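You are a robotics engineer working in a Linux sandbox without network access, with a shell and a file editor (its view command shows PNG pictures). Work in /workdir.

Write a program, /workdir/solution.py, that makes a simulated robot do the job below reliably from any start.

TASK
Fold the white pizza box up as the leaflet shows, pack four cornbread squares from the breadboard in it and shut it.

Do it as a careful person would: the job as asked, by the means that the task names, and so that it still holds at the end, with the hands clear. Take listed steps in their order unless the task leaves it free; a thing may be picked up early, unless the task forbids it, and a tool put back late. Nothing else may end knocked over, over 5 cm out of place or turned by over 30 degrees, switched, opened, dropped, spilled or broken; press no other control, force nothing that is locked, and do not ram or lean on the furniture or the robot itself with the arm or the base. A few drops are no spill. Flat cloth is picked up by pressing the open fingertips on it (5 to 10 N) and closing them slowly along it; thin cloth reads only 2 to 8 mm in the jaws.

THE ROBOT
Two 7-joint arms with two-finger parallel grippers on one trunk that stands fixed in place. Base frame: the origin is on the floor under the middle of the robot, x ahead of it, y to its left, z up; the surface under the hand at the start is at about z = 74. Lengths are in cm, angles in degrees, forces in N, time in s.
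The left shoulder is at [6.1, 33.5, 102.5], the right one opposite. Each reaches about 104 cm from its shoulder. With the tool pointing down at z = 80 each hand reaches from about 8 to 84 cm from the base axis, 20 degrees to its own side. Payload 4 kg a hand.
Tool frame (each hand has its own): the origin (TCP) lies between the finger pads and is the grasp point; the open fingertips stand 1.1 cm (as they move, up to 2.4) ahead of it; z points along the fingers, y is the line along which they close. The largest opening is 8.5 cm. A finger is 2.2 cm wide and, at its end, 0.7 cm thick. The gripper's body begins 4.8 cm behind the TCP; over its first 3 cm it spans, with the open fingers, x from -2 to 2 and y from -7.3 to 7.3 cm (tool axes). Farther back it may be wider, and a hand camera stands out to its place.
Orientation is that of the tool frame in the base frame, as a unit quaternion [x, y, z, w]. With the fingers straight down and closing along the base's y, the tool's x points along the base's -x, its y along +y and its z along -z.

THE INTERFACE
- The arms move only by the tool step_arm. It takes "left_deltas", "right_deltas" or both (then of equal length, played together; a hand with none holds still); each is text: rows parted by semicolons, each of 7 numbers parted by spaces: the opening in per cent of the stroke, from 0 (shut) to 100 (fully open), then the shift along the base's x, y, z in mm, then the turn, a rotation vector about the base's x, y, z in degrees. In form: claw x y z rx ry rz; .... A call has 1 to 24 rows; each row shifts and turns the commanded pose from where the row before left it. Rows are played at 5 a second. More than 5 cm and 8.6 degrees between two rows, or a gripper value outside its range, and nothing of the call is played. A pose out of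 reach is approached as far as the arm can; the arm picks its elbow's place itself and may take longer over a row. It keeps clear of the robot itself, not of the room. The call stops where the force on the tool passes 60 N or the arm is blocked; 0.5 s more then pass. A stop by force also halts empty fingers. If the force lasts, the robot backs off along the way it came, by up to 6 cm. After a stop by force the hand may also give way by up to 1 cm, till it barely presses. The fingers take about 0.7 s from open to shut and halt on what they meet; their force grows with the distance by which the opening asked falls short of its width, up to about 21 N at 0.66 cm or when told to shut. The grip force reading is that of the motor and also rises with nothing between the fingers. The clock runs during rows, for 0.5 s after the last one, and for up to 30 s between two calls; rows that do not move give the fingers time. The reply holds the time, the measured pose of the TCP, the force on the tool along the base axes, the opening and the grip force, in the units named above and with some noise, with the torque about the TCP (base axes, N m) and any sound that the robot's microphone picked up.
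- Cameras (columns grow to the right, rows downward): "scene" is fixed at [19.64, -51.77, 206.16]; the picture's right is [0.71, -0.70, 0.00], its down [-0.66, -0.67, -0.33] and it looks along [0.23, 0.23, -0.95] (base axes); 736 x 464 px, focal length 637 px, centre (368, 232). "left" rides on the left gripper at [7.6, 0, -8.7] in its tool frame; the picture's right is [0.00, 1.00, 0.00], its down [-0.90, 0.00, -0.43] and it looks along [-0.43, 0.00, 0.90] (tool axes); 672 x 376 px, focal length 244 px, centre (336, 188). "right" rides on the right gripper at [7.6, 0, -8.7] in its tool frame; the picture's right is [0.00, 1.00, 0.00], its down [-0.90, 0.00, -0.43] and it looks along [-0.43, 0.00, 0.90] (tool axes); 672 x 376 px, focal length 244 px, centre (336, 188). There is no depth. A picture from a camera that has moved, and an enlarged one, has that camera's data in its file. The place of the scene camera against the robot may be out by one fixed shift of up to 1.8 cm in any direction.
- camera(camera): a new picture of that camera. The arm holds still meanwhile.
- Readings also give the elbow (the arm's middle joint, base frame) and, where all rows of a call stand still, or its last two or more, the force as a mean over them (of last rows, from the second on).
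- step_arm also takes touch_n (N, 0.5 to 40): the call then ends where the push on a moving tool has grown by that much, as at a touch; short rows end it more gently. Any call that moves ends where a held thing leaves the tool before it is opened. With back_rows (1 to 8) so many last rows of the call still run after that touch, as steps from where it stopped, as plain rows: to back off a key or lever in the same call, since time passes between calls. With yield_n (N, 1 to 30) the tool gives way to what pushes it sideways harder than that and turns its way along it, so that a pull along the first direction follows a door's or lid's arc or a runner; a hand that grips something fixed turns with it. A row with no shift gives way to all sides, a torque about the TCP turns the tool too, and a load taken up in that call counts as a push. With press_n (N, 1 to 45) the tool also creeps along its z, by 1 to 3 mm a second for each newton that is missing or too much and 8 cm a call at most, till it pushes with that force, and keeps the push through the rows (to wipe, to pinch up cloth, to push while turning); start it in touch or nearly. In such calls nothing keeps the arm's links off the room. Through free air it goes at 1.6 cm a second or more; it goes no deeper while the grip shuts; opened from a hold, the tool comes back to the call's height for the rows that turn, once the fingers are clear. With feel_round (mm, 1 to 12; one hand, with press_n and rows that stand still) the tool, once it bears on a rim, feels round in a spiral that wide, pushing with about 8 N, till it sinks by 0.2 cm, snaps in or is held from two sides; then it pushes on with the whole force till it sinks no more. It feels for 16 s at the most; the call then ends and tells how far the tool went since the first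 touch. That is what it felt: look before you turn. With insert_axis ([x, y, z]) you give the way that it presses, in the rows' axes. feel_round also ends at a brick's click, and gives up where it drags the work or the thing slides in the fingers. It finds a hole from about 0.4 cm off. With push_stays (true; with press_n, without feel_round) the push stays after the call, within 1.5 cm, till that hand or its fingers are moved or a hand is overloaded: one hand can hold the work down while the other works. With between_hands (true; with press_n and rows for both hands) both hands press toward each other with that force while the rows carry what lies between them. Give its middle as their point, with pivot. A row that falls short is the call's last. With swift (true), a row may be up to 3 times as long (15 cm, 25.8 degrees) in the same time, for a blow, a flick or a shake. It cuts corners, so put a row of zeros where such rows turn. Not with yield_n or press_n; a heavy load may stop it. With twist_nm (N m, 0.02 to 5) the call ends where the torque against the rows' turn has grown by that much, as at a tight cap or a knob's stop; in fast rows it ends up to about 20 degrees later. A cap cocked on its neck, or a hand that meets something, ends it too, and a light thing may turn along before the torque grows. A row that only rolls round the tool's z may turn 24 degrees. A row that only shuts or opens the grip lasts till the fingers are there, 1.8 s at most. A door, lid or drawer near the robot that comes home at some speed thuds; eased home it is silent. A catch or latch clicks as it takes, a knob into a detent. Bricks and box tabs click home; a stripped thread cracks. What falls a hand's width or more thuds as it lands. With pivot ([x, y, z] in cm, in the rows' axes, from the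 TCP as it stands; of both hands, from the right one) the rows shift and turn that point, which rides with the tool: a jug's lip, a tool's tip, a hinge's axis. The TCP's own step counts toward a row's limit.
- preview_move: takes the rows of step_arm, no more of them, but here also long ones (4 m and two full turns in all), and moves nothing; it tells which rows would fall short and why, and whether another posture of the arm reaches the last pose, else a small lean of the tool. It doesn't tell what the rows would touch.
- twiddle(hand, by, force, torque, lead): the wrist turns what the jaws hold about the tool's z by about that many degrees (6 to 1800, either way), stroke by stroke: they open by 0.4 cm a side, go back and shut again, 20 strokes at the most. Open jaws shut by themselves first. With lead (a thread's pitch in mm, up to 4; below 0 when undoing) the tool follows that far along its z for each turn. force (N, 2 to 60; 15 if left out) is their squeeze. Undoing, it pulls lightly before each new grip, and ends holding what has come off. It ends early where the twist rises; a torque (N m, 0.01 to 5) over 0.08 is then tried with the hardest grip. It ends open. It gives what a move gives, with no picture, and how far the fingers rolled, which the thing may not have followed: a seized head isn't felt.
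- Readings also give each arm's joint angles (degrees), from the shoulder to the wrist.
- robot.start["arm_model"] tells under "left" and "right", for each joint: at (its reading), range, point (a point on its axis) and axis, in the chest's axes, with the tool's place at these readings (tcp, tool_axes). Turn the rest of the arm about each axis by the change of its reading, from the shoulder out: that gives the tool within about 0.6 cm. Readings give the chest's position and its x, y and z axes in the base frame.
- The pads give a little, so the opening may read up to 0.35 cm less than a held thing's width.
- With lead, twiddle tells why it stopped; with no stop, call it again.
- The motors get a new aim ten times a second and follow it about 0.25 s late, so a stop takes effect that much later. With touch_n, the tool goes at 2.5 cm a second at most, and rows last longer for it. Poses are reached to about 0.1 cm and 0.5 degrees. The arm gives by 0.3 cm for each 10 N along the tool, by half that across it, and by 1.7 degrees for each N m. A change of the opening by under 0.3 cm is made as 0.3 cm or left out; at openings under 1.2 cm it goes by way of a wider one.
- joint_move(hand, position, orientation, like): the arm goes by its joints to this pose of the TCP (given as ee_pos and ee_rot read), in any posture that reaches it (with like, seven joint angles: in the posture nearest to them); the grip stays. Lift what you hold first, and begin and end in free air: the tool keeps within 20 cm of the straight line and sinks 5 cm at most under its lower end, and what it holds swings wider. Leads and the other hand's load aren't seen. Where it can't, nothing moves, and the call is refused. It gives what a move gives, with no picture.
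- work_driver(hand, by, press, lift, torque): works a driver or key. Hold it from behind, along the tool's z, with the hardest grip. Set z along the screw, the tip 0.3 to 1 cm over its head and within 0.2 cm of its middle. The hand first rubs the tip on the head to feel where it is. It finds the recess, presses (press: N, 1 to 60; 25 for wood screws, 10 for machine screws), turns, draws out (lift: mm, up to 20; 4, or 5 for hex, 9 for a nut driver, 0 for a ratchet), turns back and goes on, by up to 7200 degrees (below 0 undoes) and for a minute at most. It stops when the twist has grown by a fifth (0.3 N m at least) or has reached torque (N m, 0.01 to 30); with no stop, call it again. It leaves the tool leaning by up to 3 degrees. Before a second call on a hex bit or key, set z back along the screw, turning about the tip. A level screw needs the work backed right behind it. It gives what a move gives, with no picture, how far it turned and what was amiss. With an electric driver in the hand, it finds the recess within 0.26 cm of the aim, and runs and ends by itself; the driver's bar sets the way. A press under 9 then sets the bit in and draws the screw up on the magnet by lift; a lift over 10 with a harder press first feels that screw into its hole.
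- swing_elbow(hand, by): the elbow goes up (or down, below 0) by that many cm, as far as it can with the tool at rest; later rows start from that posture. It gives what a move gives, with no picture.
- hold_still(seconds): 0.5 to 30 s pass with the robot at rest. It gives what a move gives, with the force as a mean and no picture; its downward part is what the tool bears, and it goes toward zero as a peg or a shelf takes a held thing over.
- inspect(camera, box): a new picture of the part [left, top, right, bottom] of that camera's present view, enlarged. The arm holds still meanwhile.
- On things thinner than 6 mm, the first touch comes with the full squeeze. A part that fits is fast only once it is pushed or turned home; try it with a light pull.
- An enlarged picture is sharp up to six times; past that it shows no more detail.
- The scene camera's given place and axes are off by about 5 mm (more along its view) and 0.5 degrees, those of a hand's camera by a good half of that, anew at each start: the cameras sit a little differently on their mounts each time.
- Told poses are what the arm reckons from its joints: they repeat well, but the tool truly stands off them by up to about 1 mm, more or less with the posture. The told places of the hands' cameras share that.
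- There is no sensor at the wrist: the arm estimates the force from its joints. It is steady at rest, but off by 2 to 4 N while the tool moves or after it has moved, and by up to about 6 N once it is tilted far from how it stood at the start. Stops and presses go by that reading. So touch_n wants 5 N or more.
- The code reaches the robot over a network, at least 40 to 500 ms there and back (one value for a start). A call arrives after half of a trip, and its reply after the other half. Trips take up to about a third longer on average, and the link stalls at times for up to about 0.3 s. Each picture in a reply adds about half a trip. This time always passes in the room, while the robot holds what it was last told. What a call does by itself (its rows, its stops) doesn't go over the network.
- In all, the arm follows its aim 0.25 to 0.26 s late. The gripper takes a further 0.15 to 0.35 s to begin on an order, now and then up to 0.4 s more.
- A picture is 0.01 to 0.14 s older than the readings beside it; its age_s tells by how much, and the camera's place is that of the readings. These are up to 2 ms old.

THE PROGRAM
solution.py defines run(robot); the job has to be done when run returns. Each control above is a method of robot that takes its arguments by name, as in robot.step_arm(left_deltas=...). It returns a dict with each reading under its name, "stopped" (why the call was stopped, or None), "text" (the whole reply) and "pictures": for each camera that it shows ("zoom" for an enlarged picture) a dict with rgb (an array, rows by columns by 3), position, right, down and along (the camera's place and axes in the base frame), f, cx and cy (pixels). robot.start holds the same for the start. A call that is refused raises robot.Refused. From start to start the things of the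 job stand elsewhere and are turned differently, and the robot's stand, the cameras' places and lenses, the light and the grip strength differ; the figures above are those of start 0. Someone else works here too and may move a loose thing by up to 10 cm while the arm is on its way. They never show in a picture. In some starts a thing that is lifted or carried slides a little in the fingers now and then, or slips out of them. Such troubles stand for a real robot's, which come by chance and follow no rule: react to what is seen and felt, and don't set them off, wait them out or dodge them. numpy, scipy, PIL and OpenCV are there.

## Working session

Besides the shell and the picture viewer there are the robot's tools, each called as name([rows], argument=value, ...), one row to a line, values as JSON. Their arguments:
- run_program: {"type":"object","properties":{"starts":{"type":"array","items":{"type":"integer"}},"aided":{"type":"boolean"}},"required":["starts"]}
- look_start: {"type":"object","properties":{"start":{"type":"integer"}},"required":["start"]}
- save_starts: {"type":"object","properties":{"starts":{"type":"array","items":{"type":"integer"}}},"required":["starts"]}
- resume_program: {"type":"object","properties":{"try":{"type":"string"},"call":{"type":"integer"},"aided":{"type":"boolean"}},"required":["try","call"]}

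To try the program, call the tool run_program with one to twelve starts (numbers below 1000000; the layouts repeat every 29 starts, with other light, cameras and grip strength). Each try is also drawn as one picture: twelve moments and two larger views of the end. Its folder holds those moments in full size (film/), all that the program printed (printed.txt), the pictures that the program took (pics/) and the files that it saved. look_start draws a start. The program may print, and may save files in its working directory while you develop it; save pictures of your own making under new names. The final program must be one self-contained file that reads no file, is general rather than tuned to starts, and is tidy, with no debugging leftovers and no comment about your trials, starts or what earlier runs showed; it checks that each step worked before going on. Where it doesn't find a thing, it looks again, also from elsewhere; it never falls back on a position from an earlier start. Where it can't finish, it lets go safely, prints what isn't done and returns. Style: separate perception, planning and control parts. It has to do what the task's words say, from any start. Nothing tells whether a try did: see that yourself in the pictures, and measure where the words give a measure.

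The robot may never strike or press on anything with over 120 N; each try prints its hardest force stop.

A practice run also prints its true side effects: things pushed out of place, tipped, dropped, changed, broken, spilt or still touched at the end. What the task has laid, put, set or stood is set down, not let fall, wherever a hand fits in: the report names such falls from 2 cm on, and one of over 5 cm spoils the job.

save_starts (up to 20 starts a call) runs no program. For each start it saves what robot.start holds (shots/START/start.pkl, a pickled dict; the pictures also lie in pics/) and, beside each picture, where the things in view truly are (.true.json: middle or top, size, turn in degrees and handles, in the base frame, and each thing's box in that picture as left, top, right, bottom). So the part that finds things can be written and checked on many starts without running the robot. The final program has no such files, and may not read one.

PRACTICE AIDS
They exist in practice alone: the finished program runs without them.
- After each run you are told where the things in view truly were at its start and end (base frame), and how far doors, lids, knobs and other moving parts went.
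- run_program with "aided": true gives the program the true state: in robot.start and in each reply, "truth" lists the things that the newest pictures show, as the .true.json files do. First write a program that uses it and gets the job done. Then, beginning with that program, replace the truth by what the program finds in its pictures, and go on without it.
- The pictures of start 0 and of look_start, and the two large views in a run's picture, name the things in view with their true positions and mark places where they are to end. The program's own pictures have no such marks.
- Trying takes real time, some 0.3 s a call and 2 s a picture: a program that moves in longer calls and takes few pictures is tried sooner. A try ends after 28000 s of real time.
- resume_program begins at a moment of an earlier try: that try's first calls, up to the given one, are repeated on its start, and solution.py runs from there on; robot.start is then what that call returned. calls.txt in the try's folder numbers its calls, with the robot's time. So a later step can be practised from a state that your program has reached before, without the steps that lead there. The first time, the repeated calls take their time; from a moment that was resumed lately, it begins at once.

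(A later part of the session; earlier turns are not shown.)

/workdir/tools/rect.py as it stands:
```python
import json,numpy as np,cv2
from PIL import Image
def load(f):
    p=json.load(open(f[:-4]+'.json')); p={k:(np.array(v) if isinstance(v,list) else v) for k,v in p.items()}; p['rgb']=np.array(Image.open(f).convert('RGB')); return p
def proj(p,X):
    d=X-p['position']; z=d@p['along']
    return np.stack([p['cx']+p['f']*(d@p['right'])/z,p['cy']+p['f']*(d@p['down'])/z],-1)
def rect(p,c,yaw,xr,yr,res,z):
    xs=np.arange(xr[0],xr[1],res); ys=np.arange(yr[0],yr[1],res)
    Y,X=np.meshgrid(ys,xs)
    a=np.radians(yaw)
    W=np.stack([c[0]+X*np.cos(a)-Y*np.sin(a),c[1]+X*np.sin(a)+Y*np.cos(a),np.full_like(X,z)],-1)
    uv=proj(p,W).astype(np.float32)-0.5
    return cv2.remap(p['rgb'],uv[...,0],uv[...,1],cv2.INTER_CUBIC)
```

```bash
cd /workdir; cat dev/j2.py dev/j3.py dev/dbg.py; cat work/lib.py work/t8.py
```

```text
def settle(a,hand):
    d=a.pose(hand)[0]-a.aim[hand][0]
    if np.abs(d).max()>0.12: print('   drift',hand,np.round(d,2).tolist())
    resync(a,hand)
def find_edge(a,hand,c,preload):
    L=c.length
    a.travel(hand,c.push(L+1.5,2.0)); a.move(hand,[c.push(L+1.5,0.6)],step=0.7); settle(a,hand)
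    u=L-preload; a.move(hand,[c.push(L+1.5,-0.4),c.push(u,-0.4)],step=0.25)
    for _ in range(3):
        log(a,'edge',hand); bent=(tip(a.pose(hand))-tip(a.aim[hand]))@c.out
        if bent>preload-0.15: break
        if bent<0.3: raise Trouble('no edge')
        u-=preload-bent+0.1; a.move(hand,[c.push(u,-0.4)],step=0.25)
    print('   shift %.2f bent %.2f'%(u+bent-L,bent)); c.origin=c.origin+np.clip(u+bent-L+0.15,-0.8,0.8)*c.out
    return (bent+0.15)/GIVE[0]
def sweep(c,t,part=1.0):
    L=c.length; cc,s=cos_sin(t); r=L-0.9
    f=part*SPRING/L*np.clip((t-25)/20,0,1)*vec(s,-cc)
    if t<=90: p=vec(L*cc+0.15*s+0.65,np.interp(s,[0.42,1],[0.3,L-1.25]))
    else: p=vec(r*cc+0.15*s,0.15+r*s-0.15*cc)+np.interp(t,[90,125],[1,0])*vec(0.65,-0.5)
    return c.push(*(p-GIVE*f),np.interp(t,[87,130],[0,12]))
def two_stroke(a,hand,c,top,preload=1.25,hold=6):
    L=c.length; P=find_edge(a,hand,c,preload)
    a.move(hand,[c.stroke(t,P) for t in np.arange(0,61,3)]+[c.stroke(60,P)]*3); log(a,'lifted',hand)
    a.move(hand,[c.stroke(60-30*u,P,1-u) for u in np.linspace(0,1,7)]+[c.push(L+1.6,L/2+0.5),c.push(L+1.6,0.4)],step=1); log(a,'released',hand); settle(a,hand)
    ts=np.linspace(15,top,int((top-15)/4)+1)
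    ok=a.move(hand,[sweep(c,t) for t in ts if t<70],step=1,touch_n=16); log(a,'swept',hand)
    if not ok: raise Trouble('flat')
    a.move(hand,[sweep(c,t) for t in ts if t>=70],step=1)
    a.call('hold_still',seconds=hold); log(a,'held',hand); rest=0.657*(top-12.5)
    if top<120: a.move(hand,[sweep(c,top+(rest-top)*u,1-u) for u in np.linspace(0,1,8)]+[shifted(sweep(c,rest,0),c.out*0.8)],step=1)
    else: a.move(hand,[c.stroke(top+(rest+6-top)*u,0,0.5*(1-u)) for u in np.linspace(0,1,12)])
    log(a,'back',hand)
    a.move(hand,[shifted(a.aim[hand],c.out*0.2+UP*1.0),shifted(a.aim[hand],c.out*0.5+UP*4)],step=1); log(a,'released',hand)
def fold_panel(a,B,panel,L,places,far_x,top,hold_s=6):
    o=lift_options(B,panel,L,places,far_x,top)[0]; print(np.round(o[1:3],1),o[5]); c,hold=o[3:5]
    a.rest('right'); press(a,'left',hold,27,8.5*c.out)
    two_stroke(a,'right',c,top,hold=hold_s); a.rest('right'); unpress(a,'left'); a.rest('left')
def front_pinch(B,w,back=0.0,sx=1):
    side=sx*B.R@EX; R=leaning(-side,side,40)
    return tips_at(B.point(4.8*sx,-BASE_Y+0.32,4.2)-back*R[:,2],R,w)
def pinch_front(a,B):
    a.travel('left',front_pinch(B,2.4,4)); a.move('left',[front_pinch(B,2.4)],step=1.5); a.grip('left',0.3); log(a,'front held','left')
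def free_front(a,B):
    a.grip('left',2.4); a.move('left',[front_pinch(B,2.4,7)],step=1.5,loose=True)
def stand_lid(a,B,top=105,flap=51,hand='right'):
    c=back_crease(B,2)
    def G(T,fl,r=2.2,w=0):
        b=min(T*0.9,89); return c.tips(*(lid_point(b,T-b,17.33)+r*vec(*cos_sin(T+fl))),90-T-fl,w)
    a.travel(hand,G(0,flap+8,6.5,4.2)); a.move(hand,[G(0,flap+8,2.4,4.2)],step=1.5); a.move(hand,[G(0,flap+8,2.4,w) for w in (3,2,1,0,0)]); log(a,'flap gripped',hand)
    F=lambda t: np.interp(t,[0,20,top],[flap+8,flap,flap-20])
    print('gap',hand_gap(G(top,F(top)),a.aim['left']))
    for ts in np.array_split(np.linspace(0,top,30),2): a.move(hand,[G(t,F(t),2.4) for t in ts]); log(a,'lid %d'%ts[-1],hand)
    a.call('hold_still',seconds=5); log(a,'held',hand)
    a.move(hand,[G(t,f,2.4) for t,f in zip(np.linspace(top,44,14),np.linspace(F(top),flap,14))]); a.grip(hand,3); log(a,'opened',hand)
    a.move(hand,[G(44,flap,7,3)],step=1.5,loose=True); log(a,'free')
def both(a,left,right,**o):
    r=a.call('step_arm',left_deltas=a.rows(a.aim['left'],left),right_deltas=a.rows(a.aim['right'],right),**o)
    a.aim['left'],a.aim['right']=left[-1],right[-1]
    if r['stopped']: raise Trouble(r['stopped'])
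def pack(a,B,h='left'):
    todo=sorted([t for t in TR['sq'] if t['centre'][1]>-5],key=lambda t:t['centre'][1])
    for q,(x,y),cmd in zip(todo,((3.4,3.5),(-3.4,-3.3),(3.4,-3.3)),(4.3,4.25,4.2)):
        R=min((leaning(heading(q['yaw']+s)) for s in (90,-90)),key=lambda R:abs(wrist_roll(h,(vec(*q['centre']),R,0))))
        P=tips_at(vec(*q['centre'][:2],76.3),R,5.7)
        a.travel(h,raised(P,4),84); a.move(h,[raised(P,3)]); settle(a,h); a.move(h,[P],step=1.5); a.move(h,[opened(P,cmd)]*4); g=a.reading[h+'_gripper_force']; print(cmd,g,a.pose(h)[2])
        R=min((leaning(s*B.R@EY) for s in (1,-1)),key=lambda R:abs(wrist_roll(h,(B.centre,R,0))))
        Q=opened(tips_at(B.point(x,y,1.6),R,5.7),cmd)
        a.move(h,[raised(a.aim[h],5.8)],step=1.5); a.move(h,a.route(h,raised(Q,5.8),80),step=2.5); a.move(h,[Q],step=1); log(a,'down g=%.1f/%.1f'%(g,a.reading[h+'_gripper_force']),h)
        a.move(h,[opened(Q,5.1)]*3); a.move(h,[raised(a.aim[h],6)],step=1.5,loose=True)
    print([(np.round(B.R.T@(t['centre']-B.centre),1).tolist(),t['yaw']) for t in TR['sq']])
W=7.5
def lid_pose(c,T):
    if T>=146:
        O=vec(0.25,3.8); ss=np.linspace(4,9,101); s=ss[np.argmin([abs(np.linalg.norm(lid_point(90,T-90,s,0.15)-O)-W) for s in ss])]
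        I=lid_point(90,T-90,s,0.15); lean=azimuth(vec(O[0]-I[0],I[1]-O[1]))
    else:
        b=min(T,90); s=np.interp(T,[40,70,100,146],[16,14.5,11,6.15]); I=lid_point(b,T-b,s,0.15); lean=np.interp(T,[40,90,146],[60,50,42])
    return c.tips(*I,lean,W,inward=W/2+np.interp(T,[100,140],[0.6,0]))
def flap_pose(B,u,z,lean=10):
    out=-B.R@EY; return tips_at(B.point(0,BASE_Y+u,z),leaning(out,out,lean),x=-1.1)
def flap_point(T,f,r):
    return lid_point(90,T-90,17.33)+r*vec(*cos_sin(T+f))+0.15*vec(*cos_sin(T+f-90))
def edge_at(pose,x=0,y=0): return pose[0]+pose[1]@vec(x,y,tip_length(pose[2]))
def shut(a,B):
    h='right'; c=back_crease(B); pinch_front(a,B); P=lid_pose(c,30)
    a.travel(h,shifted(P,c.out*4),95); a.move(h,[P],step=1.5); settle(a,h); log(a,'behind',h)
    print('gap',hand_gap(lid_pose(c,148),a.aim['left']),hand_gap(lid_pose(c,165),flap_pose(B,-17,6.2)),wrist_roll('left',flap_pose(B,-17,6.2)))
    for lo,hi in ((30,90),(90,125),(125,149)):
        a.move(h,[lid_pose(c,t) for t in np.linspace(lo,hi,int((hi-lo)/2.5)+2)[1:]]); log(a,'lid %d'%hi,h)
    free_front(a,B); log(a,'freed',h)
    S=flap_pose(B,*flap_point(149,30,3.0)); a.travel('left',shifted(S,UP*2-c.out*2),92); a.move('left',[S],step=1); settle(a,'left'); a.call('camera',camera='left'); log(a,'over flap',h)
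    us=np.linspace(0,1,17)[1:]; Ts=149+13*us; fs=40+65*us; give=0.6*np.clip((fs-51)/54,0,1)
    L=[shifted(flap_pose(B,*flap_point(T,f,3.0)),g*c.out) for T,f,g in zip(Ts,fs,give)]; Rr=[shifted(lid_pose(c,T),-g*c.out) for T,g in zip(Ts,give)]
    for k in (0,8): both(a,L[k:k+8],Rr[k:k+8]); log(a,'tuck','left','right')
    want=0.15-flap_point(162,107,3.0)[0]
    for _ in range(3):
        pr=a.pose(h); D=(edge_at(pr,y=pr[2]/2*np.sign(pr[1][:,1]@c.out))-edge_at(a.pose('left'),x=-1.1))@c.out; print('   span %.2f want %.2f'%(D,want))
        if D<want+0.15: break
        d=min(D-want,0.7); both(a,[shifted(a.aim['left'],0.9*d*c.out)],[shifted(a.aim[h],-0.5*d*c.out)]); log(a,'more','left','right')
    off=a.aim[h][0]-lid_pose(c,162)[0]; l0=a.aim['left']; z0=flap_point(162,105,3.0)[1]; us=np.linspace(0,1,7)[1:]
    both(a,[raised(l0,(6.0-z0)*min(1,1.5*u)) for u in us],[shifted(lid_pose(c,162+9*u),off) for u in us]); log(a,'in','left','right')
    l0=a.aim['left']; both(a,[shifted(l0,-c.out*2.5*u+UP*0.5*u) for u in us],[shifted(lid_pose(c,171),off*(1-u)) for u in us]); log(a,'let go','right')
    S=flap_pose(B,-15.3,9.5); a.move('left',[raised(a.aim['left'],3.5),S],step=1.5)
    both(a,[raised(S,-4.2*u) for u in us],[lid_pose(c,171+7*u) for u in us]); log(a,'down','left','right')
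    a.move('left',[raised(S,-4.9)],step=0.25); a.call('hold_still',seconds=5); log(a,'home','left','right')
    a.move(h,[shifted(a.aim[h],UP*1.5+c.out*1.0),shifted(a.aim[h],UP*7+c.out*2)],step=1,loose=True); a.move('left',[S],step=0.7); log(a,'off')
    a.rest('left'); a.rest('right'); watch(a,B,(-11,11)); log(a,'end'); a.call('hold_still',seconds=30); log(a,'later')
N=[0]; TR={}; MUTE=[]
_call=Arms.call
def _extra(r): return [l[:230] for l in r['text'].split('\n') if l.strip() and not l.startswith(('left_','right_','chest','time_s')) and 'joints allow' not in l]
def _note(r):
    TR.clear(); sq=[]
    for t in r.get('truth') or []:
        n=t['name'].replace('white pizza box','').strip() or 'box'
        if n=='cornbread square': sq.append(t)
        else: TR[n]=t
    TR['sq']=sq
def _dcall(s,name,**k):
    r=_call(s,name,**k); N[0]+=1
    if name!='preview_move': _note(r)
    if name=='step_arm':
        e=_extra(r)
        if e: print('   #%d'%N[0],*e)
        if r['stopped'] and 'held thing' not in r['stopped']: log(s,'STOP','left','right'); print(r['left_joint angles'],r['right_joint angles'],r['left_elbow'],r['right_elbow'])
    return r
Arms.call=_dcall
def angles():
    b=TR.get('box')
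    return ('(%s %s %s %s t%s) '%(*b['centre'],b['yaw'],b['tilt']) if b else '')+' '.join(''.join(w[0] for w in n.split())+'=%.1f'%t['now'] for n,t in sorted(TR.items()) if 'now' in t and abs(t['now'])>0.35 and not any(k in n for k in MUTE))
def log(a,tag,*hs):
    print('#%d %s t=%.0f'%(N[0],tag,a.reading['time_s']),*['%s e=%s F=%s w=%.2f'%(h[0],np.round(a.pose(h)[0]-a.aim[h][0],1).tolist(),np.round(a.force(h)).astype(int).tolist(),a.pose(h)[2]) for h in hs],'|',angles())
def see():
    t=TR['box']; ya=t['yaw']; es=[]
    for n,off in (('right side',-90),('left side',90),('back wall',0),('front wall',180)):
        if n in TR: es.append(wrap(azimuth(TR[n]['axis'])-off-ya))
    return Box(t['centre'][0],t['centre'][1],ya+np.mean(es+[0]))
def proj(p,X):
    d=np.asarray(X)-p['position']; z=d@p['along']
    return np.stack([p['cx']+p['f']*(d@p['right'])/z,p['cy']+p['f']*(d@p['down'])/z],-1)
def watch(a,B,ys=(-15,33)):
    p=a.call('camera',camera='scene')['pictures']['scene']
    uv=proj(p,np.array([B.point(x,y,0) for x in (-11,11) for y in ys]))
    lo=np.clip(uv.min(0),0,[735,463]); hi=np.clip(uv.max(0),0,[735,463])
    a.call('inspect',camera='scene',box=[int(v) for v in (*lo,*hi)]); print('   seen',len(TR)-1,[n for n in TR if 'now' not in TR[n]])
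def start(robot):
    a=Arms(robot); _note(robot.start)
    for h in HANDS:
        if a.aim[h][2]<0.25: a.aim[h]=opened(a.aim[h],0)
    return a
import sys,time,glob; sys.path.insert(0,'/workdir/tools')
from data import *
from rect import load
from PIL import Image
for _f in ('a_geom','b_see','c_plan'): exec(compile(open(f'/workdir/src/{_f}.py').read(),f'/workdir/src/{_f}.py','exec'))
def overlay(v,solids,fe,k=2):
    im=cv2.resize(v.rgb,None,fx=k,fy=k,interpolation=cv2.INTER_CUBIC); bl,n=v.outline(solids); px=v.project(blend(solids,bl)); f,g=fe(v,px,n,2.5)
    for p,q,ok,nn in zip(px,f,g,n):
        d=(q-p)@nn; c=(0,0,255) if ok and abs(d)<1.3 else (255,0,0) if ok else (0,0,0)
        cv2.circle(im,tuple(np.round((p+0.5)*k-0.5).astype(int).tolist()),1,c,-1)
        if ok: cv2.line(im,tuple(np.round((p+.5)*k-.5).astype(int).tolist()),tuple(np.round((p+.5+4*d*nn)*k-.5).astype(int).tolist()),(0,160,0),1)
    return im
def V(f,**k):
    p=load(f); v=View(p,**k); v.rgb=p['rgb']; return v
def fine_truth(s):
    T=truth(s); b=Box(*T['box']['centre'][:2],T['box']['yaw']); A=[];W=[]
    loc={'box':(0,0),'right side':(11.125,0),'left side':(-11.125,0),'back wall':(0,11.6),'front wall':(0,-11.62),'wall top':(0,-14.4),'lid':(0,22.72),'lid flap':(0,33.45)}
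    for k,l in loc.items():
        if k in T: A.append(l); W.append(T[k]['centre'][:2])
    r=least_squares(lambda p:np.ravel([Box(*p).point(*l)[:2]-w for l,w in zip(A,W)]),[*b.centre[:2],b.yaw]); return Box(*r.x)
def true_squares(s): return [Square(*q['centre'][:2],75,q['yaw']) for q in truth(s)['sq']]
def true_room(s):
    import os,pickle
    f=f'/workdir/work/room{s}.pkl'
    if not os.path.exists(f):
        tb=fine_truth(s); vs=[V(f'/workdir/shots/{s}/pics/000_{c}.png',opening=w) for c,w in (('right',8.5),('left',8.5),('scene',None))]
        for v,sp in zip(vs,(1,1,4)):
            v.error=fit_outline([v],lambda e:(tb.solids(),e),np.zeros(6),MOUNT_ERROR*sp,View.card_edges,(14,9,5,3))[0]
        pickle.dump(Room(vs,tb,true_squares(s)).layers,open(f,'wb'))
    r=Room.__new__(Room); r.layers=pickle.load(open(f,'rb')); return r
def draw_room(r,boxes,k=1):
    im=np.full((*MAP_SHAPE,3),235,np.uint8)
    for i,c in ((0,(90,90,90)),(2,(150,100,60)),(1,(250,160,0))): im[r.layers[i][0]==0]=c
    im[int(NEAREST_X/MAP_CELL)]=(200,200,255)
    im=cv2.resize(im,None,fx=k,fy=k,interpolation=cv2.INTER_NEAREST)
    for b,c in boxes:
        m=cv2.resize(flat_cover(b.solids()),None,fx=k,fy=k,interpolation=cv2.INTER_NEAREST); cv2.drawContours(im,cv2.findContours(m,cv2.RETR_EXTERNAL,cv2.CHAIN_APPROX_NONE)[0],-1,c,1)
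    return im[::-1,::-1][20*k:200*k,30*k:].copy()
def sheet(ims,cols,f='/workdir/work/a.png'):
    ims=list(ims)+[np.zeros_like(ims[0])]*(-len(ims)%cols); Image.fromarray(np.vstack([np.hstack(ims[i:i+cols]) for i in range(0,len(ims),cols)])).save(f)
exec(open('work/lib.py').read())
class Trouble(Exception): pass
def stats(room,b,work):
    out=[]
    for h,ps in work(b).items(): out.append('%s r%.1f c%.1f'%(h[0],reach_margin(h,ps),room_gap(room,balls(ps))))
    return '(%d %d %d) %s b%.1f'%(*b.centre[:2],b.yaw%360,' '.join(out),room.clearance(b.rims()).min())
def slide(b,g,room):
    c,path=plan_slide(b,g,room); g0=path[0]; loc=(b.rims()-g0[0])@g0[1]
    cl=[room.clearance(p[0]+loc@p[1].T).min() for p in path]
    return 'slide r%.1f roll%d c%.1f/%.1f'%(reach_margin('right',path),most_roll('right',path),cl[0],min(cl))
ims=[]
for s in map(int,sys.argv[1:]) if sys.argv[1:] else range(29):
    room=true_room(s); b=fine_truth(s); t=time.time()
    c,hold,top=plan_fold(b,room,[('side',1),('side',-1)],(150,130,110)); w=c.outline(top)
    l='%2d %+d top%d g%.1f r%.1f/%.1f c%.1f|'%(s,c.panel[1],top,gap(balls(w),balls([hold])),reach_margin('right',w),reach_margin('left',[hold]),room_gap(room,balls(w+[hold])))
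    b1=b.folded({c.panel:rest_angle(top)-3}); g1=plan_place(b1,room,wall_work) or b1
    F={('side',1):86,('side',-1):86,'front':90,'top':90,'inner':90,**{('ear',x,y):85 for x in(1,-1) for y in(1,-1)}}
    b2=g1.folded(F); g2=plan_place(b2,room,lid_work)
    print(l,slide(b1,g1,room),stats(room,g1,wall_work),'|',stats(room,g2 or b2,lid_work),'' if g2 else 'stay','t%.0f'%(time.time()-t))
    im=draw_room(room,[(b,(0,0,255)),(g1,(255,0,0)),(g2 or b2,(0,160,0))]); cv2.putText(im,str(s),(3,172),0,0.5,(0,0,0)); ims.append(im)
sheet(ims,5)
```

```bash
cd /workdir; cat dev/old_c_plan.py; for f in dev/e18.py dev/e19.py dev/e2[0-4].py; do echo "## $f"; cat $f; done
```

```text
# ======================================================================================
# Planning: hand poses are (position of the TCP, orientation, opening in cm)
# ======================================================================================
HANDS = ("left", "right")
OTHER = {"left": "right", "right": "left"}
SHOULDER = {"left": vec(6.1, 33.5, 102.5), "right": vec(6.1, -33.5, 102.5)}
WRIST = 31.0                 # from the TCP back to the wrist joint
REACH = (26.0, 72.5)         # from shoulder to wrist
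STROKE, PAD = 8.5, 0.6
SPRING = 22.0                # N cm with which a crease resists
GIVE = vec(0.082, 0.05)      # cm per N by which an upright hand gives sideways and upward
HAND_BALLS = np.array([      # x, y, z, radius in the tool frame
    (0, 0, -1, 1.8), (0, 2.4, -3.5, 2.0), (0, -2.4, -3.5, 2.0), (0, 4.3, -6, 2.3), (0, -4.3, -6, 2.3),
    (0, 0, -7, 3.3), (0, 0, -11, 4.2), (-3.6, 0, -10.2, 2.3), (8, 0, -10, 2.4), (6.5, 2.6, -14.5, 3.0),
    (6.5, -2.6, -14.5, 3.0), (0, 0, -17, 4.8), (0, 0, -24, 5.0), (0, 0, -31, 6.0)])


def tip_length(opening):
    """How far the fingertips stand ahead of the TCP."""
    return np.interp(opening, [0, 2, 3.5, 5.1, 6.5, 7.5, 8.5], [2.4, 2.38, 2.27, 2.05, 1.75, 1.45, 1.1])


def leaning(x, toward=None, angle=0.0):
    """Fingers down with the camera toward x; the hand then leans by angle."""
    R = axes(-UP, x)
    return turn(np.cross(UP, toward), angle) @ R if angle else R


def tips_at(point, R, opening=0.0, x=0.0, y=0.0):
    """The pose that puts the place (x, y) of the plane of the fingertips on the point."""
    return point - R @ vec(x, y, tip_length(opening)), R, opening


def raised(pose, by):
    return pose[0] + by * UP, pose[1], pose[2]


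def opened(pose, opening):
    return pose[0], pose[1], opening


def swing_and_twist(R):
    axis = np.cross(-UP, R[:, 2])
    size = np.linalg.norm(axis)
    swing = axis / size * np.arctan2(size, -R[2, 2]) if size > 1e-6 else np.zeros(3)
    return swing, azimuth(Rotation.from_rotvec(-swing).as_matrix() @ R[:, 0])


def wrist_offset(hand, pose):
    return pose[0] - WRIST * pose[1][:, 2] - SHOULDER[hand]


def wrist_roll(hand, pose):
    """About the angle of the last joint: 0 with the camera away from the shoulder."""
    return wrap(swing_and_twist(pose[1])[1] - azimuth(wrist_offset(hand, pose)))


def reach_margin(hand, poses):
    spans = [np.linalg.norm(wrist_offset(hand, pose)) for pose in poses]
    return min(min(spans) - REACH[0], REACH[1] - max(spans))


def balls(pose):
    return pose[0] + HAND_BALLS[:, :3] @ pose[1].T


def hand_gap(one, other):
    distances = np.linalg.norm(balls(one)[:, None] - balls(other), axis=2)
    return (distances - HAND_BALLS[:, 3] - HAND_BALLS[:, 3:]).min()


def route(hand, start, roll, goal, height):
    """Up to the height, across with the wrist kept in range, and down to the goal."""
    ends = [raised(pose, max(0, height - pose[0][2])) for pose in (start, goal)]
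    (swing0, twist0), (swing1, twist1) = (swing_and_twist(pose[1]) for pose in ends)
    wrist0, wrist1 = (wrist_offset(hand, pose) for pose in ends)
    twist0 = azimuth(wrist0) + roll + wrap(wrist_roll(hand, ends[0]) - roll)
    twist1 = azimuth(wrist1) + wrist_roll(hand, ends[1])
    swept = abs(twist1 - twist0) + np.degrees(np.linalg.norm(swing1 - swing0))
    count = int(np.ceil(max(np.linalg.norm(ends[1][0] - ends[0][0]) / 4.2, swept / 8, 1)))
    path = [ends[0]]
    for u in np.linspace(0, 1, count + 1)[1:]:
        R = Rotation.from_rotvec(swing0 + u * (swing1 - swing0)).as_matrix()
        R = R @ axes(-UP, heading(twist0 + u * (twist1 - twist0)))
        wrist = wrist0 + u * (wrist1 - wrist0)
        least = min(34.0, (1 - u) * np.hypot(*wrist0[:2]) + u * np.hypot(*wrist1[:2]))
        wrist[:2] *= max(1.0, least / np.hypot(*wrist[:2]))
        position = SHOULDER[hand] + wrist + WRIST * R[:, 2]
        position[2] = (1 - u) * ends[0][0][2] + u * ends[1][0][2]
        path.append((position, R, goal[2]))
    return path + [goal]


def rest_pose(hand):
    return vec(38, 22 if hand == "left" else -50, 100), leaning(EX), 0.0


def holding_pose(box, x, y, toward, angle):
    """Shut fingertips on the flat card at (x, y), the hand leaning with its camera on top."""
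    return tips_at(box.point(x, y, CARD), leaning(-toward, toward, angle), x=-0.9)


class Crease:
    """A crease that lies flat on the table, seen in section: u runs outward, z upward."""

    def __init__(self, box, panel, length, along=0.0, flip=1):
        _, middle, out, _ = PANELS[panel]
        self.out = box.R @ out
        self.axis = flip * np.cross(UP, self.out)
        self.origin = box.point(*middle) + along * np.cross(UP, self.out)
        self.length = length

    def tips(self, u, z, lean=0.0, opening=0.0, inward=0.0):
        """Fingertips at (u, z), the hand leaning outward; inward picks a place across the tips."""
        R = leaning(self.axis, self.out, lean)
        return tips_at(self.origin + u * self.out + z * UP, R, opening,
                       y=-inward * np.sign(R[:, 1] @ self.out))

    def push(self, u, z, lean=0.0):
        """The inner edge of the shut fingertips at (u, z)."""
        return self.tips(u, z, lean, inward=PAD)

    def grip(self, angle, radius, opening):
        """Fingers on both faces of the panel when it stands at the angle."""
        c, s = cos_sin(angle)
        return self.tips(radius * c, CARD / 2 + radius * s, 90 - angle, opening)

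    def on_edge(self, angle, thrust, spring, lean=0.0):
        """A finger that bears on the free edge with the thrust and carries it against its spring."""
        c, s = cos_sin(angle)
        force = thrust * vec(c, s) + spring * vec(s, -c)
        place = vec(self.length * c + 0.1 * s, CARD / 2 + self.length * s - 0.1 * c)
        return self.push(*(place - GIVE * force), lean)

    def stroke(self, angle, thrust, part=1.0):
        """Like on_edge, with the forces that keep the finger from slipping at this angle."""
        spring = SPRING / self.length * min(1.0, angle / 26)
        if angle > 90:
            thrust = min(thrust, spring / np.tan(np.radians(angle - 90)))
        return self.on_edge(angle, part * thrust, part * spring, np.interp(angle, [87, 130], [0, 12]))


def nearer_flip(hand, make):
    """Of the two ways round for the hand, the one that rolls the wrist less."""
    return min((make(1), make(-1)), key=lambda pose: abs(wrist_roll(hand, pose)))


def lift_options(box, panel, length, places, far_x, top):
    """Ways for the right hand to lift a flat panel while the left holds the blank, best first."""
    _, middle, out, _ = PANELS[panel]
    across = np.cross(UP, out)
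    options = []
    for along, flip in itertools.product(places, (1, -1)):
        crease = Crease(box, panel, length, along, flip)
        work = [crease.push(length + 1, 0), crease.push(length + 1, 5)]
        work += [crease.stroke(angle, 0, 0) for angle in np.linspace(60, top, 4)]
        if max(abs(wrist_roll("right", pose)) for pose in work) > 155:
            continue
        parts = balls(work[0])
        room = min(reach_margin("right", work),
                   far_x - (parts[:, 0] + HAND_BALLS[:, 3] - 0.25 * (parts[:, 2] - TABLE_Z)).max())
        for back, aside, swing, angle in itertools.product((7, 9, 11), (-3, 0, 3), range(-60, 61, 10), (30, 38, 46)):
            spot = vec(*middle, 0) - back * out + (along + aside) * across
            toward = heading(azimuth(SHOULDER["left"] - box.point(*spot)) + swing)
            hold = holding_pose(box, *spot[:2], toward, angle)
            margin = min(room, reach_margin("left", [hold, raised(hold, 8)]))
            if margin > 0:
                gap = min(hand_gap(hold, pose) for pose in work)
                cost = 0.3 * abs(aside) + 0.06 * angle + 0.05 * abs(along) + 0.1 * back + 0.01 * abs(swing)
                options.append((min(margin, 3) + min(gap, 3) - cost, gap, margin, crease, hold, (along, back, aside, swing, angle)))
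    return sorted(options, key=lambda option: -option[0])


## dev/e18.py
def push_over(a,hand,c,rest,top,hold=6):
    L=c.length; cc,s=cos_sin(rest)
    a.travel(hand,c.push(L+1.5,3)); a.move(hand,[c.push(L+1.5,0.4)],step=2)
    pts=[c.push(L*cc+0.2,0.4)]
    for t in np.linspace(rest,top,int((top-rest)/4)+1):
        cc,s=cos_sin(t); r=L-0.55
        f=SPRING/L*min(1,(t-rest)/20)*vec(s,-cc)
        if t<85: p=vec(L*cc+0.15*s,max(0.4,np.interp(t,[40,85],[0.4,r])))
        else: p=vec(r*cc+0.15*s,0.15+r*s-0.15*cc)
        pts.append(c.push(*(p-GIVE*f),np.interp(t,[87,130],[0,12])))
    for k in range(0,len(pts),8): a.move(hand,pts[k:k+8],step=1); log(a,'over',hand)
    a.call('hold_still',seconds=hold); log(a,'held',hand); rest=0.657*(top-12.5)
    a.move(hand,[c.stroke(top+(rest+6-top)*u,5,0.6*(1-u)) for u in np.linspace(0,1,12)]); log(a,'back',hand)
    a.move(hand,[shifted(a.aim[hand],c.out*0.3+UP*0.8),shifted(a.aim[hand],c.out*0.5+UP*4)],step=1); log(a,'released')
def hold_front(a,B,along=0,lean=12):
    c=front_crease(B,along); G=lambda z,w: c.tips(-0.3,z,0,w)
    a.travel('left',G(8,3.5)); a.move('left',[G(2.8,3.5)],step=1.5); a.grip('left',0.3); log(a,'front held','left')
def raise_lid2(a,B,top=62,flap=100,hand='right'):
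    c=back_crease(B)
    G=lambda back,fl,r=2.2,w=0: c.tips(*(lid_point(back,0,17.33)+r*vec(*cos_sin(back+fl))),90-back-fl,w)
    a.travel(hand,G(0,flap,6.5,4)); a.move(hand,[G(0,flap,2.2,4)],step=1.5); a.move(hand,[G(0,flap,2.2,w) for w in (3,2,1,0,0)]); log(a,'flap gripped',hand)
    F=lambda t: np.interp(t,[0,20],[flap,flap-10])
    print('gap',hand_gap(G(top,F(top)),a.aim['left']))
    for ts in np.array_split(np.linspace(0,top,18),2): a.move(hand,[G(t,F(t)) for t in ts]); log(a,'lid %d'%ts[-1],hand)
    a.call('hold_still',seconds=5); log(a,'held',hand)
    a.move(hand,[G(t,f) for t,f in zip(np.linspace(top,24,10),np.linspace(F(top),flap,10))]); a.grip(hand,3); log(a,'opened',hand)
    a.move(hand,[G(24,flap,7,3)],step=1.5,loose=True); log(a,'free')
def run(robot):
    a=start(robot); B=see(); MUTE.extend(['ear','side','front','inner','top']); edge=24
    o=lift_options(B,('wing',-1),TUCK,(-2,0,2),edge+59,160)[0]; c,hold=o[3:5]
    press(a,'left',hold,20,4*c.out); push_over(a,'right',c,34,162); a.rest('right'); unpress(a,'left'); a.rest('left')
    watch(a,B); B=see()
    press(a,'left',holding_pose(B,0,-2,-B.R@EY,30),20)
    raise_lid2(a,B); a.rest('right'); unpress(a,'left'); a.rest('left'); watch(a,B,(-10,30)); log(a,'end')
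## dev/e19.py
def lid_tip(B,T,s=15.0,x=-1.5):
    back=min(T,90); u,z=lid_point(back,T-back,s,0.15); out=B.R@EY
    lean=np.interp(T,[20,90,120,170],[45,45,32,0]); R=leaning(-out,out,lean)
    return tips_at(B.point(x,BASE_Y+u,z),R,x=np.interp(T,[100,165],[1.1,-0.0]))
def front_pinch(B,w,back=0.0,sx=1):
    side=sx*B.R@EX; R=leaning(-side,side,38)
    return tips_at(B.point(4.5*sx,-BASE_Y+0.32,4.1)-back*R[:,2],R,w)
def run(robot):
    a=start(robot); B=see(); MUTE.extend(['ear','side','front','inner','top']); h='right'
    G=lambda w,b=0: front_pinch(B,w,b); print(wrist_roll('left',G(0)),reach_margin('left',[G(0)]))
    a.travel('left',G(2.4,4)); a.move('left',[G(2.4)],step=1.5); a.grip('left',0.3); log(a,'front held','left')
    P=lid_tip(B,7); print([ (T,round(wrist_roll(h,lid_tip(B,T))),round(reach_margin(h,[lid_tip(B,T)])),round(float(hand_gap(lid_tip(B,T),a.aim['left'])),1)) for T in (7,60,90,120,146)])
    a.travel(h,shifted(P,B.R@EY*4+UP*1),92); a.move(h,[P],step=1.5)
    for lo,hi in ((7,90),(90,146),(146,160),(160,168),(168,174),(174,178),(178,181),(181,183)):
        if lo==146: a.grip('left',2.4); log(a,'opened'); a.move('left',[G(2.4,7)],step=1.5,loose=True); a.rest('left'); log(a,'left off'); a.call('camera',camera='left')
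        ok=a.move(h,[lid_tip(B,t) for t in np.linspace(lo,hi,int((hi-lo)/2.5)+2)[1:]],**({'touch_n':25} if lo>140 else {})); log(a,'lid %d'%hi,h)
        if not ok or a.force(h)[2]>35: break
    a.call('hold_still',seconds=6); log(a,'held',h)
    for t in (180,177,172): a.move(h,[lid_tip(B,min(t,hi))],step=0.5); log(a,'eased',h)
    a.move(h,[raised(a.aim[h],10)],step=1); log(a,'off',h)
## dev/e20.py
def run(robot):
    a=start(robot); MUTE.extend(['ear','side','front','inner','top']); edge=24
    a.rest('left'); a.rest('right'); B=see(); watch(a,B); B=see()
    fold_panel(a,B,('wing',-1),TUCK,(-2,0,2),edge+59,158); B=see()
    fold_panel(a,B,('wing',1),TUCK,(-2,0,2),edge+59,158); B=see()
    fold_panel(a,B,'flap',TUCK,(-3,0,3),edge+59,90,3); B=see(); watch(a,B); B=see()
    pinch_front(a,B); stand_lid(a,B); a.rest('right'); free_front(a,B); a.rest('left'); watch(a,B); log(a,'end')
## dev/e21.py
def probe(a,c,z,us,hand='right',lean=0):
    L=c.length
    a.travel(hand,c.push(L+1.5,1.5,lean),76); a.move(hand,[c.push(L+1.5,0.6,lean)],step=2); f0=a.force(hand)
    a.move(hand,[c.push(L+1.5,z,lean)],step=0.25); out=[]
    for u in us:
        a.move(hand,[c.push(L+u,z,lean)],step=0.25); t=tip(a.pose(hand))-c.origin; f=a.force(hand)-f0
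        out.append('%.2f/%.2f(%d,%d)'%(t@c.out-L-PAD,t[2],f@c.out,f[2]))
    print('z',z,'lean',lean,*out,angles()[-22:])
    a.move(hand,[c.push(L+0.3,z,lean),c.push(L+1.5,1.5,lean)],step=0.7)
def run(robot):
    a=start(robot); MUTE.extend(['ear','side','front','inner','top']); edge=24; B=see()
    o=lift_options(B,('wing',1),TUCK,(-2,0,2),edge+59,158)[0]; c,hold=o[3:5]
    press(a,'left',hold,27,8.5*c.out)
    for z in (-0.25,-0.5,-0.8,-0.25,-0.5):
        probe(a,c,z,(1.5,0.3,-0.2,-0.5,-0.8,-1.1,-1.4,-1.7))
## dev/e22.py
def run(robot):
    a=start(robot); MUTE.extend(['ear','side','front','inner','top']); edge=24
    a.rest('left'); a.rest('right'); B=see(); watch(a,B); B=see()
    fold_panel(a,B,('wing',-1),TUCK,(-2,0,2),edge+59,159); B=see()
    fold_panel(a,B,('wing',1),TUCK,(-2,0,2),edge+59,159); B=see()
    fold_panel(a,B,'flap',TUCK,(-3,0,3),edge+59,84,3); B=see(); watch(a,B); B=see()
    pinch_front(a,B); stand_lid(a,B); a.rest('right'); free_front(a,B); a.rest('left'); a.call('camera',camera='scene'); log(a,'end')
    q=min(TR['sq'],key=lambda t:t['centre'][0]); print(q); h='left'
    R=min((leaning(heading(q['yaw']+s)) for s in (90,-90)),key=lambda R:abs(wrist_roll(h,(vec(*q['centre']),R,0))))
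    P=tips_at(vec(*q['centre'][:2],76.0),R,5.8)
    a.travel(h,raised(P,6)); a.call('camera',camera=h); a.move(h,[P],step=1.5)
    for w in (5.2,4.8,5.2,4.7,5.2,4.6,5.2,4.5,5.2,4.4,5.2,4.3):
        a.move(h,[opened(P,w)]*4,loose=True); print(w,a.reading['left_grip_width'],a.reading['left_gripper_force'])
## dev/e23.py
def run(robot):
    a=start(robot); MUTE.extend(['ear','side','front','inner','top']); B=see(); sq=TR['sq']
    a.call('camera',camera='scene'); print(TR['sq']); pack(a,B); a.rest('left'); watch(a,B); B=see(); shut(a,B)
## dev/e24.py
def run(robot):
    a=start(robot); MUTE.extend(['ear','side','front','inner','top']); B=see(); c=back_crease(B); h='right'
    a.move(h,[shifted(a.aim[h],UP*1.5+c.out*1.0),shifted(a.aim[h],UP*7+c.out*3)],step=1,loose=True); log(a,'right off'); a.call('hold_still',seconds=5); log(a,'alone')
    S=flap_pose(B,-15.3,9.5); a.move('left',[raised(a.aim['left'],3.5),S],step=1.5); settle(a,'left')
    for z in (5.8,5.2,4.8,4.5): a.move('left',[raised(S,z-9.5)],step=0.4); log(a,'down %.1f'%z,'left')
    a.call('hold_still',seconds=5); log(a,'home','left')
    a.move('left',[S],step=0.5); log(a,'off')
    a.rest('left'); a.rest('right'); watch(a,B,(-11,11)); log(a,'end')
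    for _ in range(2): a.call('hold_still',seconds=30); log(a,'later')
```

```bash
cd /workdir; time python3 work/t8.py
```

```text
 0 +1 top130 g2.6 r16.3/3.0 c3.9| slide r14.3 roll149 c0.0/0.0 (50 -16 165) l r2.7 c-1.0 r r8.1 c2.9 b0.0 | (48 -20 180) l r4.6 c5.3 r r3.8 c2.5 b3.0  t2
 1 +1 top150 g3.1 r18.1/8.8 c8.2| slide r8.8 roll148 c1.5/0.0 (45 -18 180) l r3.0 c1.6 r r4.2 c15.2 b2.6 | (49 -11 180) l r10.0 c11.2 r r2.9 c2.2 b5.2  t2
 2 +1 top150 g3.3 r13.5/17.3 c7.4| slide r6.3 roll142 c1.0/0.0 (43 -21 170) l r2.1 c0.7 r r1.4 c15.2 b0.0 | (42 -13 195) l r14.4 c10.5 r r3.3 c0.9 b1.4  t2
 3 -1 top150 g3.1 r17.0/21.0 c3.7| slide r16.9 roll179 c8.5/3.5 (47 -17 180) l r2.6 c5.2 r r4.5 c3.5 b3.5 | (40 -6 200) l r14.7 c16.1 r r2.9 c0.8 b4.5  t2
 4 -1 top150 g3.6 r20.6/13.2 c-0.4| slide r19.5 roll159 c7.5/0.0 (46 -15 195) l r4.1 c-0.5 r r1.5 c7.0 b1.4 | (44 -6 190) l r10.9 c9.8 r r2.3 c2.0 b1.5  t2
 5 -1 top150 g3.1 r17.6/13.5 c4.7| slide r19.6 roll177 c2.5/0.0 (45 -13 195) l r6.3 c0.9 r r2.5 c10.4 b0.5 | (48 -16 180) l r7.4 c9.7 r r2.6 c1.1 b1.5  t2
 6 -1 top150 g3.0 r16.2/17.1 c4.2| slide r16.1 roll179 c0.5/0.5 (47 -17 185) l r2.3 c1.6 r r3.9 c13.7 b4.5 | (49 -10 180) l r10.7 c14.4 r r2.9 c1.5 b5.9  t2
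 7 -1 top150 g3.0 r20.0/9.0 c13.1| slide r18.9 roll178 c5.8/1.6 (47 -17 180) l r2.6 c2.2 r r4.5 c20.2 b2.1 | (47 -17 180) l r7.4 c18.3 r r1.9 c3.0 b10.2 stay t2
 8 -1 top150 g3.6 r2.6/19.7 c1.2| slide r7.9 roll139 c1.1/0.0 (48 -15 180) l r3.6 c3.9 r r6.4 c9.6 b2.0 | (42 -6 195) l r12.7 c18.0 r r2.6 c-1.0 b6.3  t2
 9 -1 top150 g3.7 r3.3/21.7 c4.6| slide r7.1 roll149 c2.0/0.0 (47 -17 185) l r2.3 c1.6 r r3.9 c22.2 b5.3 | (49 -11 180) l r10.0 c15.7 r r2.9 c1.8 b7.9  t2
10 -1 top150 g3.4 r6.5/19.8 c9.0| slide r14.5 roll126 c3.1/0.0 (47 -16 190) l r2.9 c1.2 r r3.1 c14.2 b3.5 | (47 -16 190) l r9.0 c15.0 r r6.4 c2.2 b6.8 stay t3
11 +1 top130 g2.8 r13.8/1.3 c7.0| slide r9.5 roll150 c0.5/0.0 (46 -17 190) l r2.7 c3.0 r r1.8 c4.6 b0.0 | (53 -10 180) l r7.6 c5.1 r r3.2 c1.5 b1.6  t2
12 +1 top150 g3.5 r18.3/7.2 c7.1| slide r12.7 roll137 c1.5/0.0 (48 -15 180) l r3.6 c3.5 r r8.3 c10.8 b2.0 | (47 -6 205) l r16.1 c15.5 r r2.5 c1.7 b6.7  t2
13 -1 top150 g3.4 r9.2/22.8 c4.4| slide r17.2 roll128 c2.2/0.0 (46 -14 195) l r4.9 c0.7 r r2.3 c12.7 b2.0 | (44 -14 190) l r12.5 c11.9 r r3.0 c1.6 b3.3  t2
14 -1 top150 g3.6 r6.3/20.2 c10.1| slide r9.9 roll163 c3.6/1.5 (47 -17 180) l r2.6 c3.0 r r4.5 c18.7 b3.8 | (47 -17 180) l r7.4 c18.6 r r1.9 c1.0 b6.5 stay t2
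15 -1 top150 g3.7 r4.4/13.4 c1.6| slide r10.3 roll135 c0.0/0.0 (46 -14 195) l r4.9 c0.4 r r2.3 c3.0 b0.0 | (48 -16 180) l r7.4 c4.0 r r2.6 c1.5 b3.0  t2
16 -1 top150 g3.1 r9.6/18.6 c7.7| slide r17.9 roll109 c0.5/0.0 (47 -15 195) l r3.5 c0.0 r r2.1 c13.1 b0.0 | (45 -14 195) l r12.0 c11.3 r r6.4 c1.3 b1.4  t3
17 -1 top150 g3.5 r1.8/13.4 c3.7| slide r8.9 roll124 c0.5/0.0 (47 -15 195) l r3.5 c0.2 r r2.1 c10.5 b0.0 | (48 -20 180) l r4.6 c9.0 r r3.8 c3.0 b3.5  t2
18 +1 top150 g2.9 r18.1/4.8 c7.8| slide r10.8 roll130 c1.0/0.0 (47 -17 180) l r2.6 c5.2 r r6.1 c14.7 b7.2 | (49 -12 180) l r9.4 c17.1 r r3.0 c1.3 b8.1  t2
19 -1 top150 g3.5 r15.2/23.0 c9.1| slide r18.2 roll169 c2.5/2.5 (47 -17 180) l r2.6 c2.9 r r4.5 c18.2 b3.0 | (49 -6 180) l r8.9 c8.4 r r2.8 c1.5 b2.0  t2
20 +1 top150 g3.5 r17.2/5.9 c8.5| slide r7.4 roll134 c2.5/0.0 (42 -15 185) l r6.8 c1.7 r r3.2 c8.3 b1.4 | (48 -16 180) l r7.4 c13.6 r r2.6 c2.1 b4.6  t2
21 -1 top150 g3.6 r7.3/19.1 c1.5| slide r14.0 roll159 c0.0/0.0 (47 -16 190) l r2.9 c1.0 r r3.1 c3.0 b1.4 | (48 -14 180) l r8.8 c2.5 r r2.2 c1.6 b5.3  t2
22 +1 top130 g3.0 r13.9/3.4 c9.8| slide r11.2 roll150 c0.0/0.0 (51 -14 180) l r2.5 c1.6 r r7.1 c1.7 b4.5 | (52 -7 190) l r11.1 c13.5 r r4.9 c1.2 b9.0  t2
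23 +1 top130 g2.7 r17.6/2.1 c8.2| slide r10.6 roll134 c1.5/0.0 (47 -16 190) l r2.9 c1.0 r r3.1 c8.9 b1.8 | (47 -16 190) l r9.0 c16.4 r r6.4 c2.1 b8.2 stay t2
24 +1 top130 g-1.6 r15.0/2.7 c10.3| slide r11.1 roll150 c1.0/0.0 (47 -16 185) l r3.1 c1.5 r r4.4 c6.2 b0.0 | (47 -16 185) l r8.6 c10.7 r r4.0 c6.3 b1.0 stay t2
25 -1 top150 g3.7 r4.5/15.4 c2.9| slide r9.7 roll143 c1.0/0.0 (46 -19 170) l r2.2 c1.4 r r4.3 c16.8 b4.3 | (49 -11 180) l r10.0 c8.8 r r2.9 c1.7 b4.6  t2
26 -1 top150 g3.7 r7.8/22.9 c9.7| slide r11.9 roll159 c0.7/0.7 (47 -17 180) l r2.6 c2.2 r r4.5 c20.3 b2.5 | (47 -17 180) l r7.4 c18.4 r r1.9 c3.4 b10.3 stay t2
27 +1 top150 g3.4 r19.7/4.2 c9.5| slide r9.6 roll128 c1.0/0.0 (46 -17 185) l r2.9 c3.1 r r3.6 c9.3 b2.2 | (53 -15 185) l r5.0 c12.4 r r7.2 c1.9 b2.7  t2
28 -1 top150 g2.9 r16.6/4.8 c12.8| slide r19.1 roll179 c7.2/2.5 (47 -16 185) l r3.1 c1.5 r r4.4 c18.7 b12.0 | (47 -16 185) l r8.6 c18.4 r r4.0 c5.9 b14.6 stay t3
real	1m6.019s
user	0m57.629s
sys	0m6.962s
```

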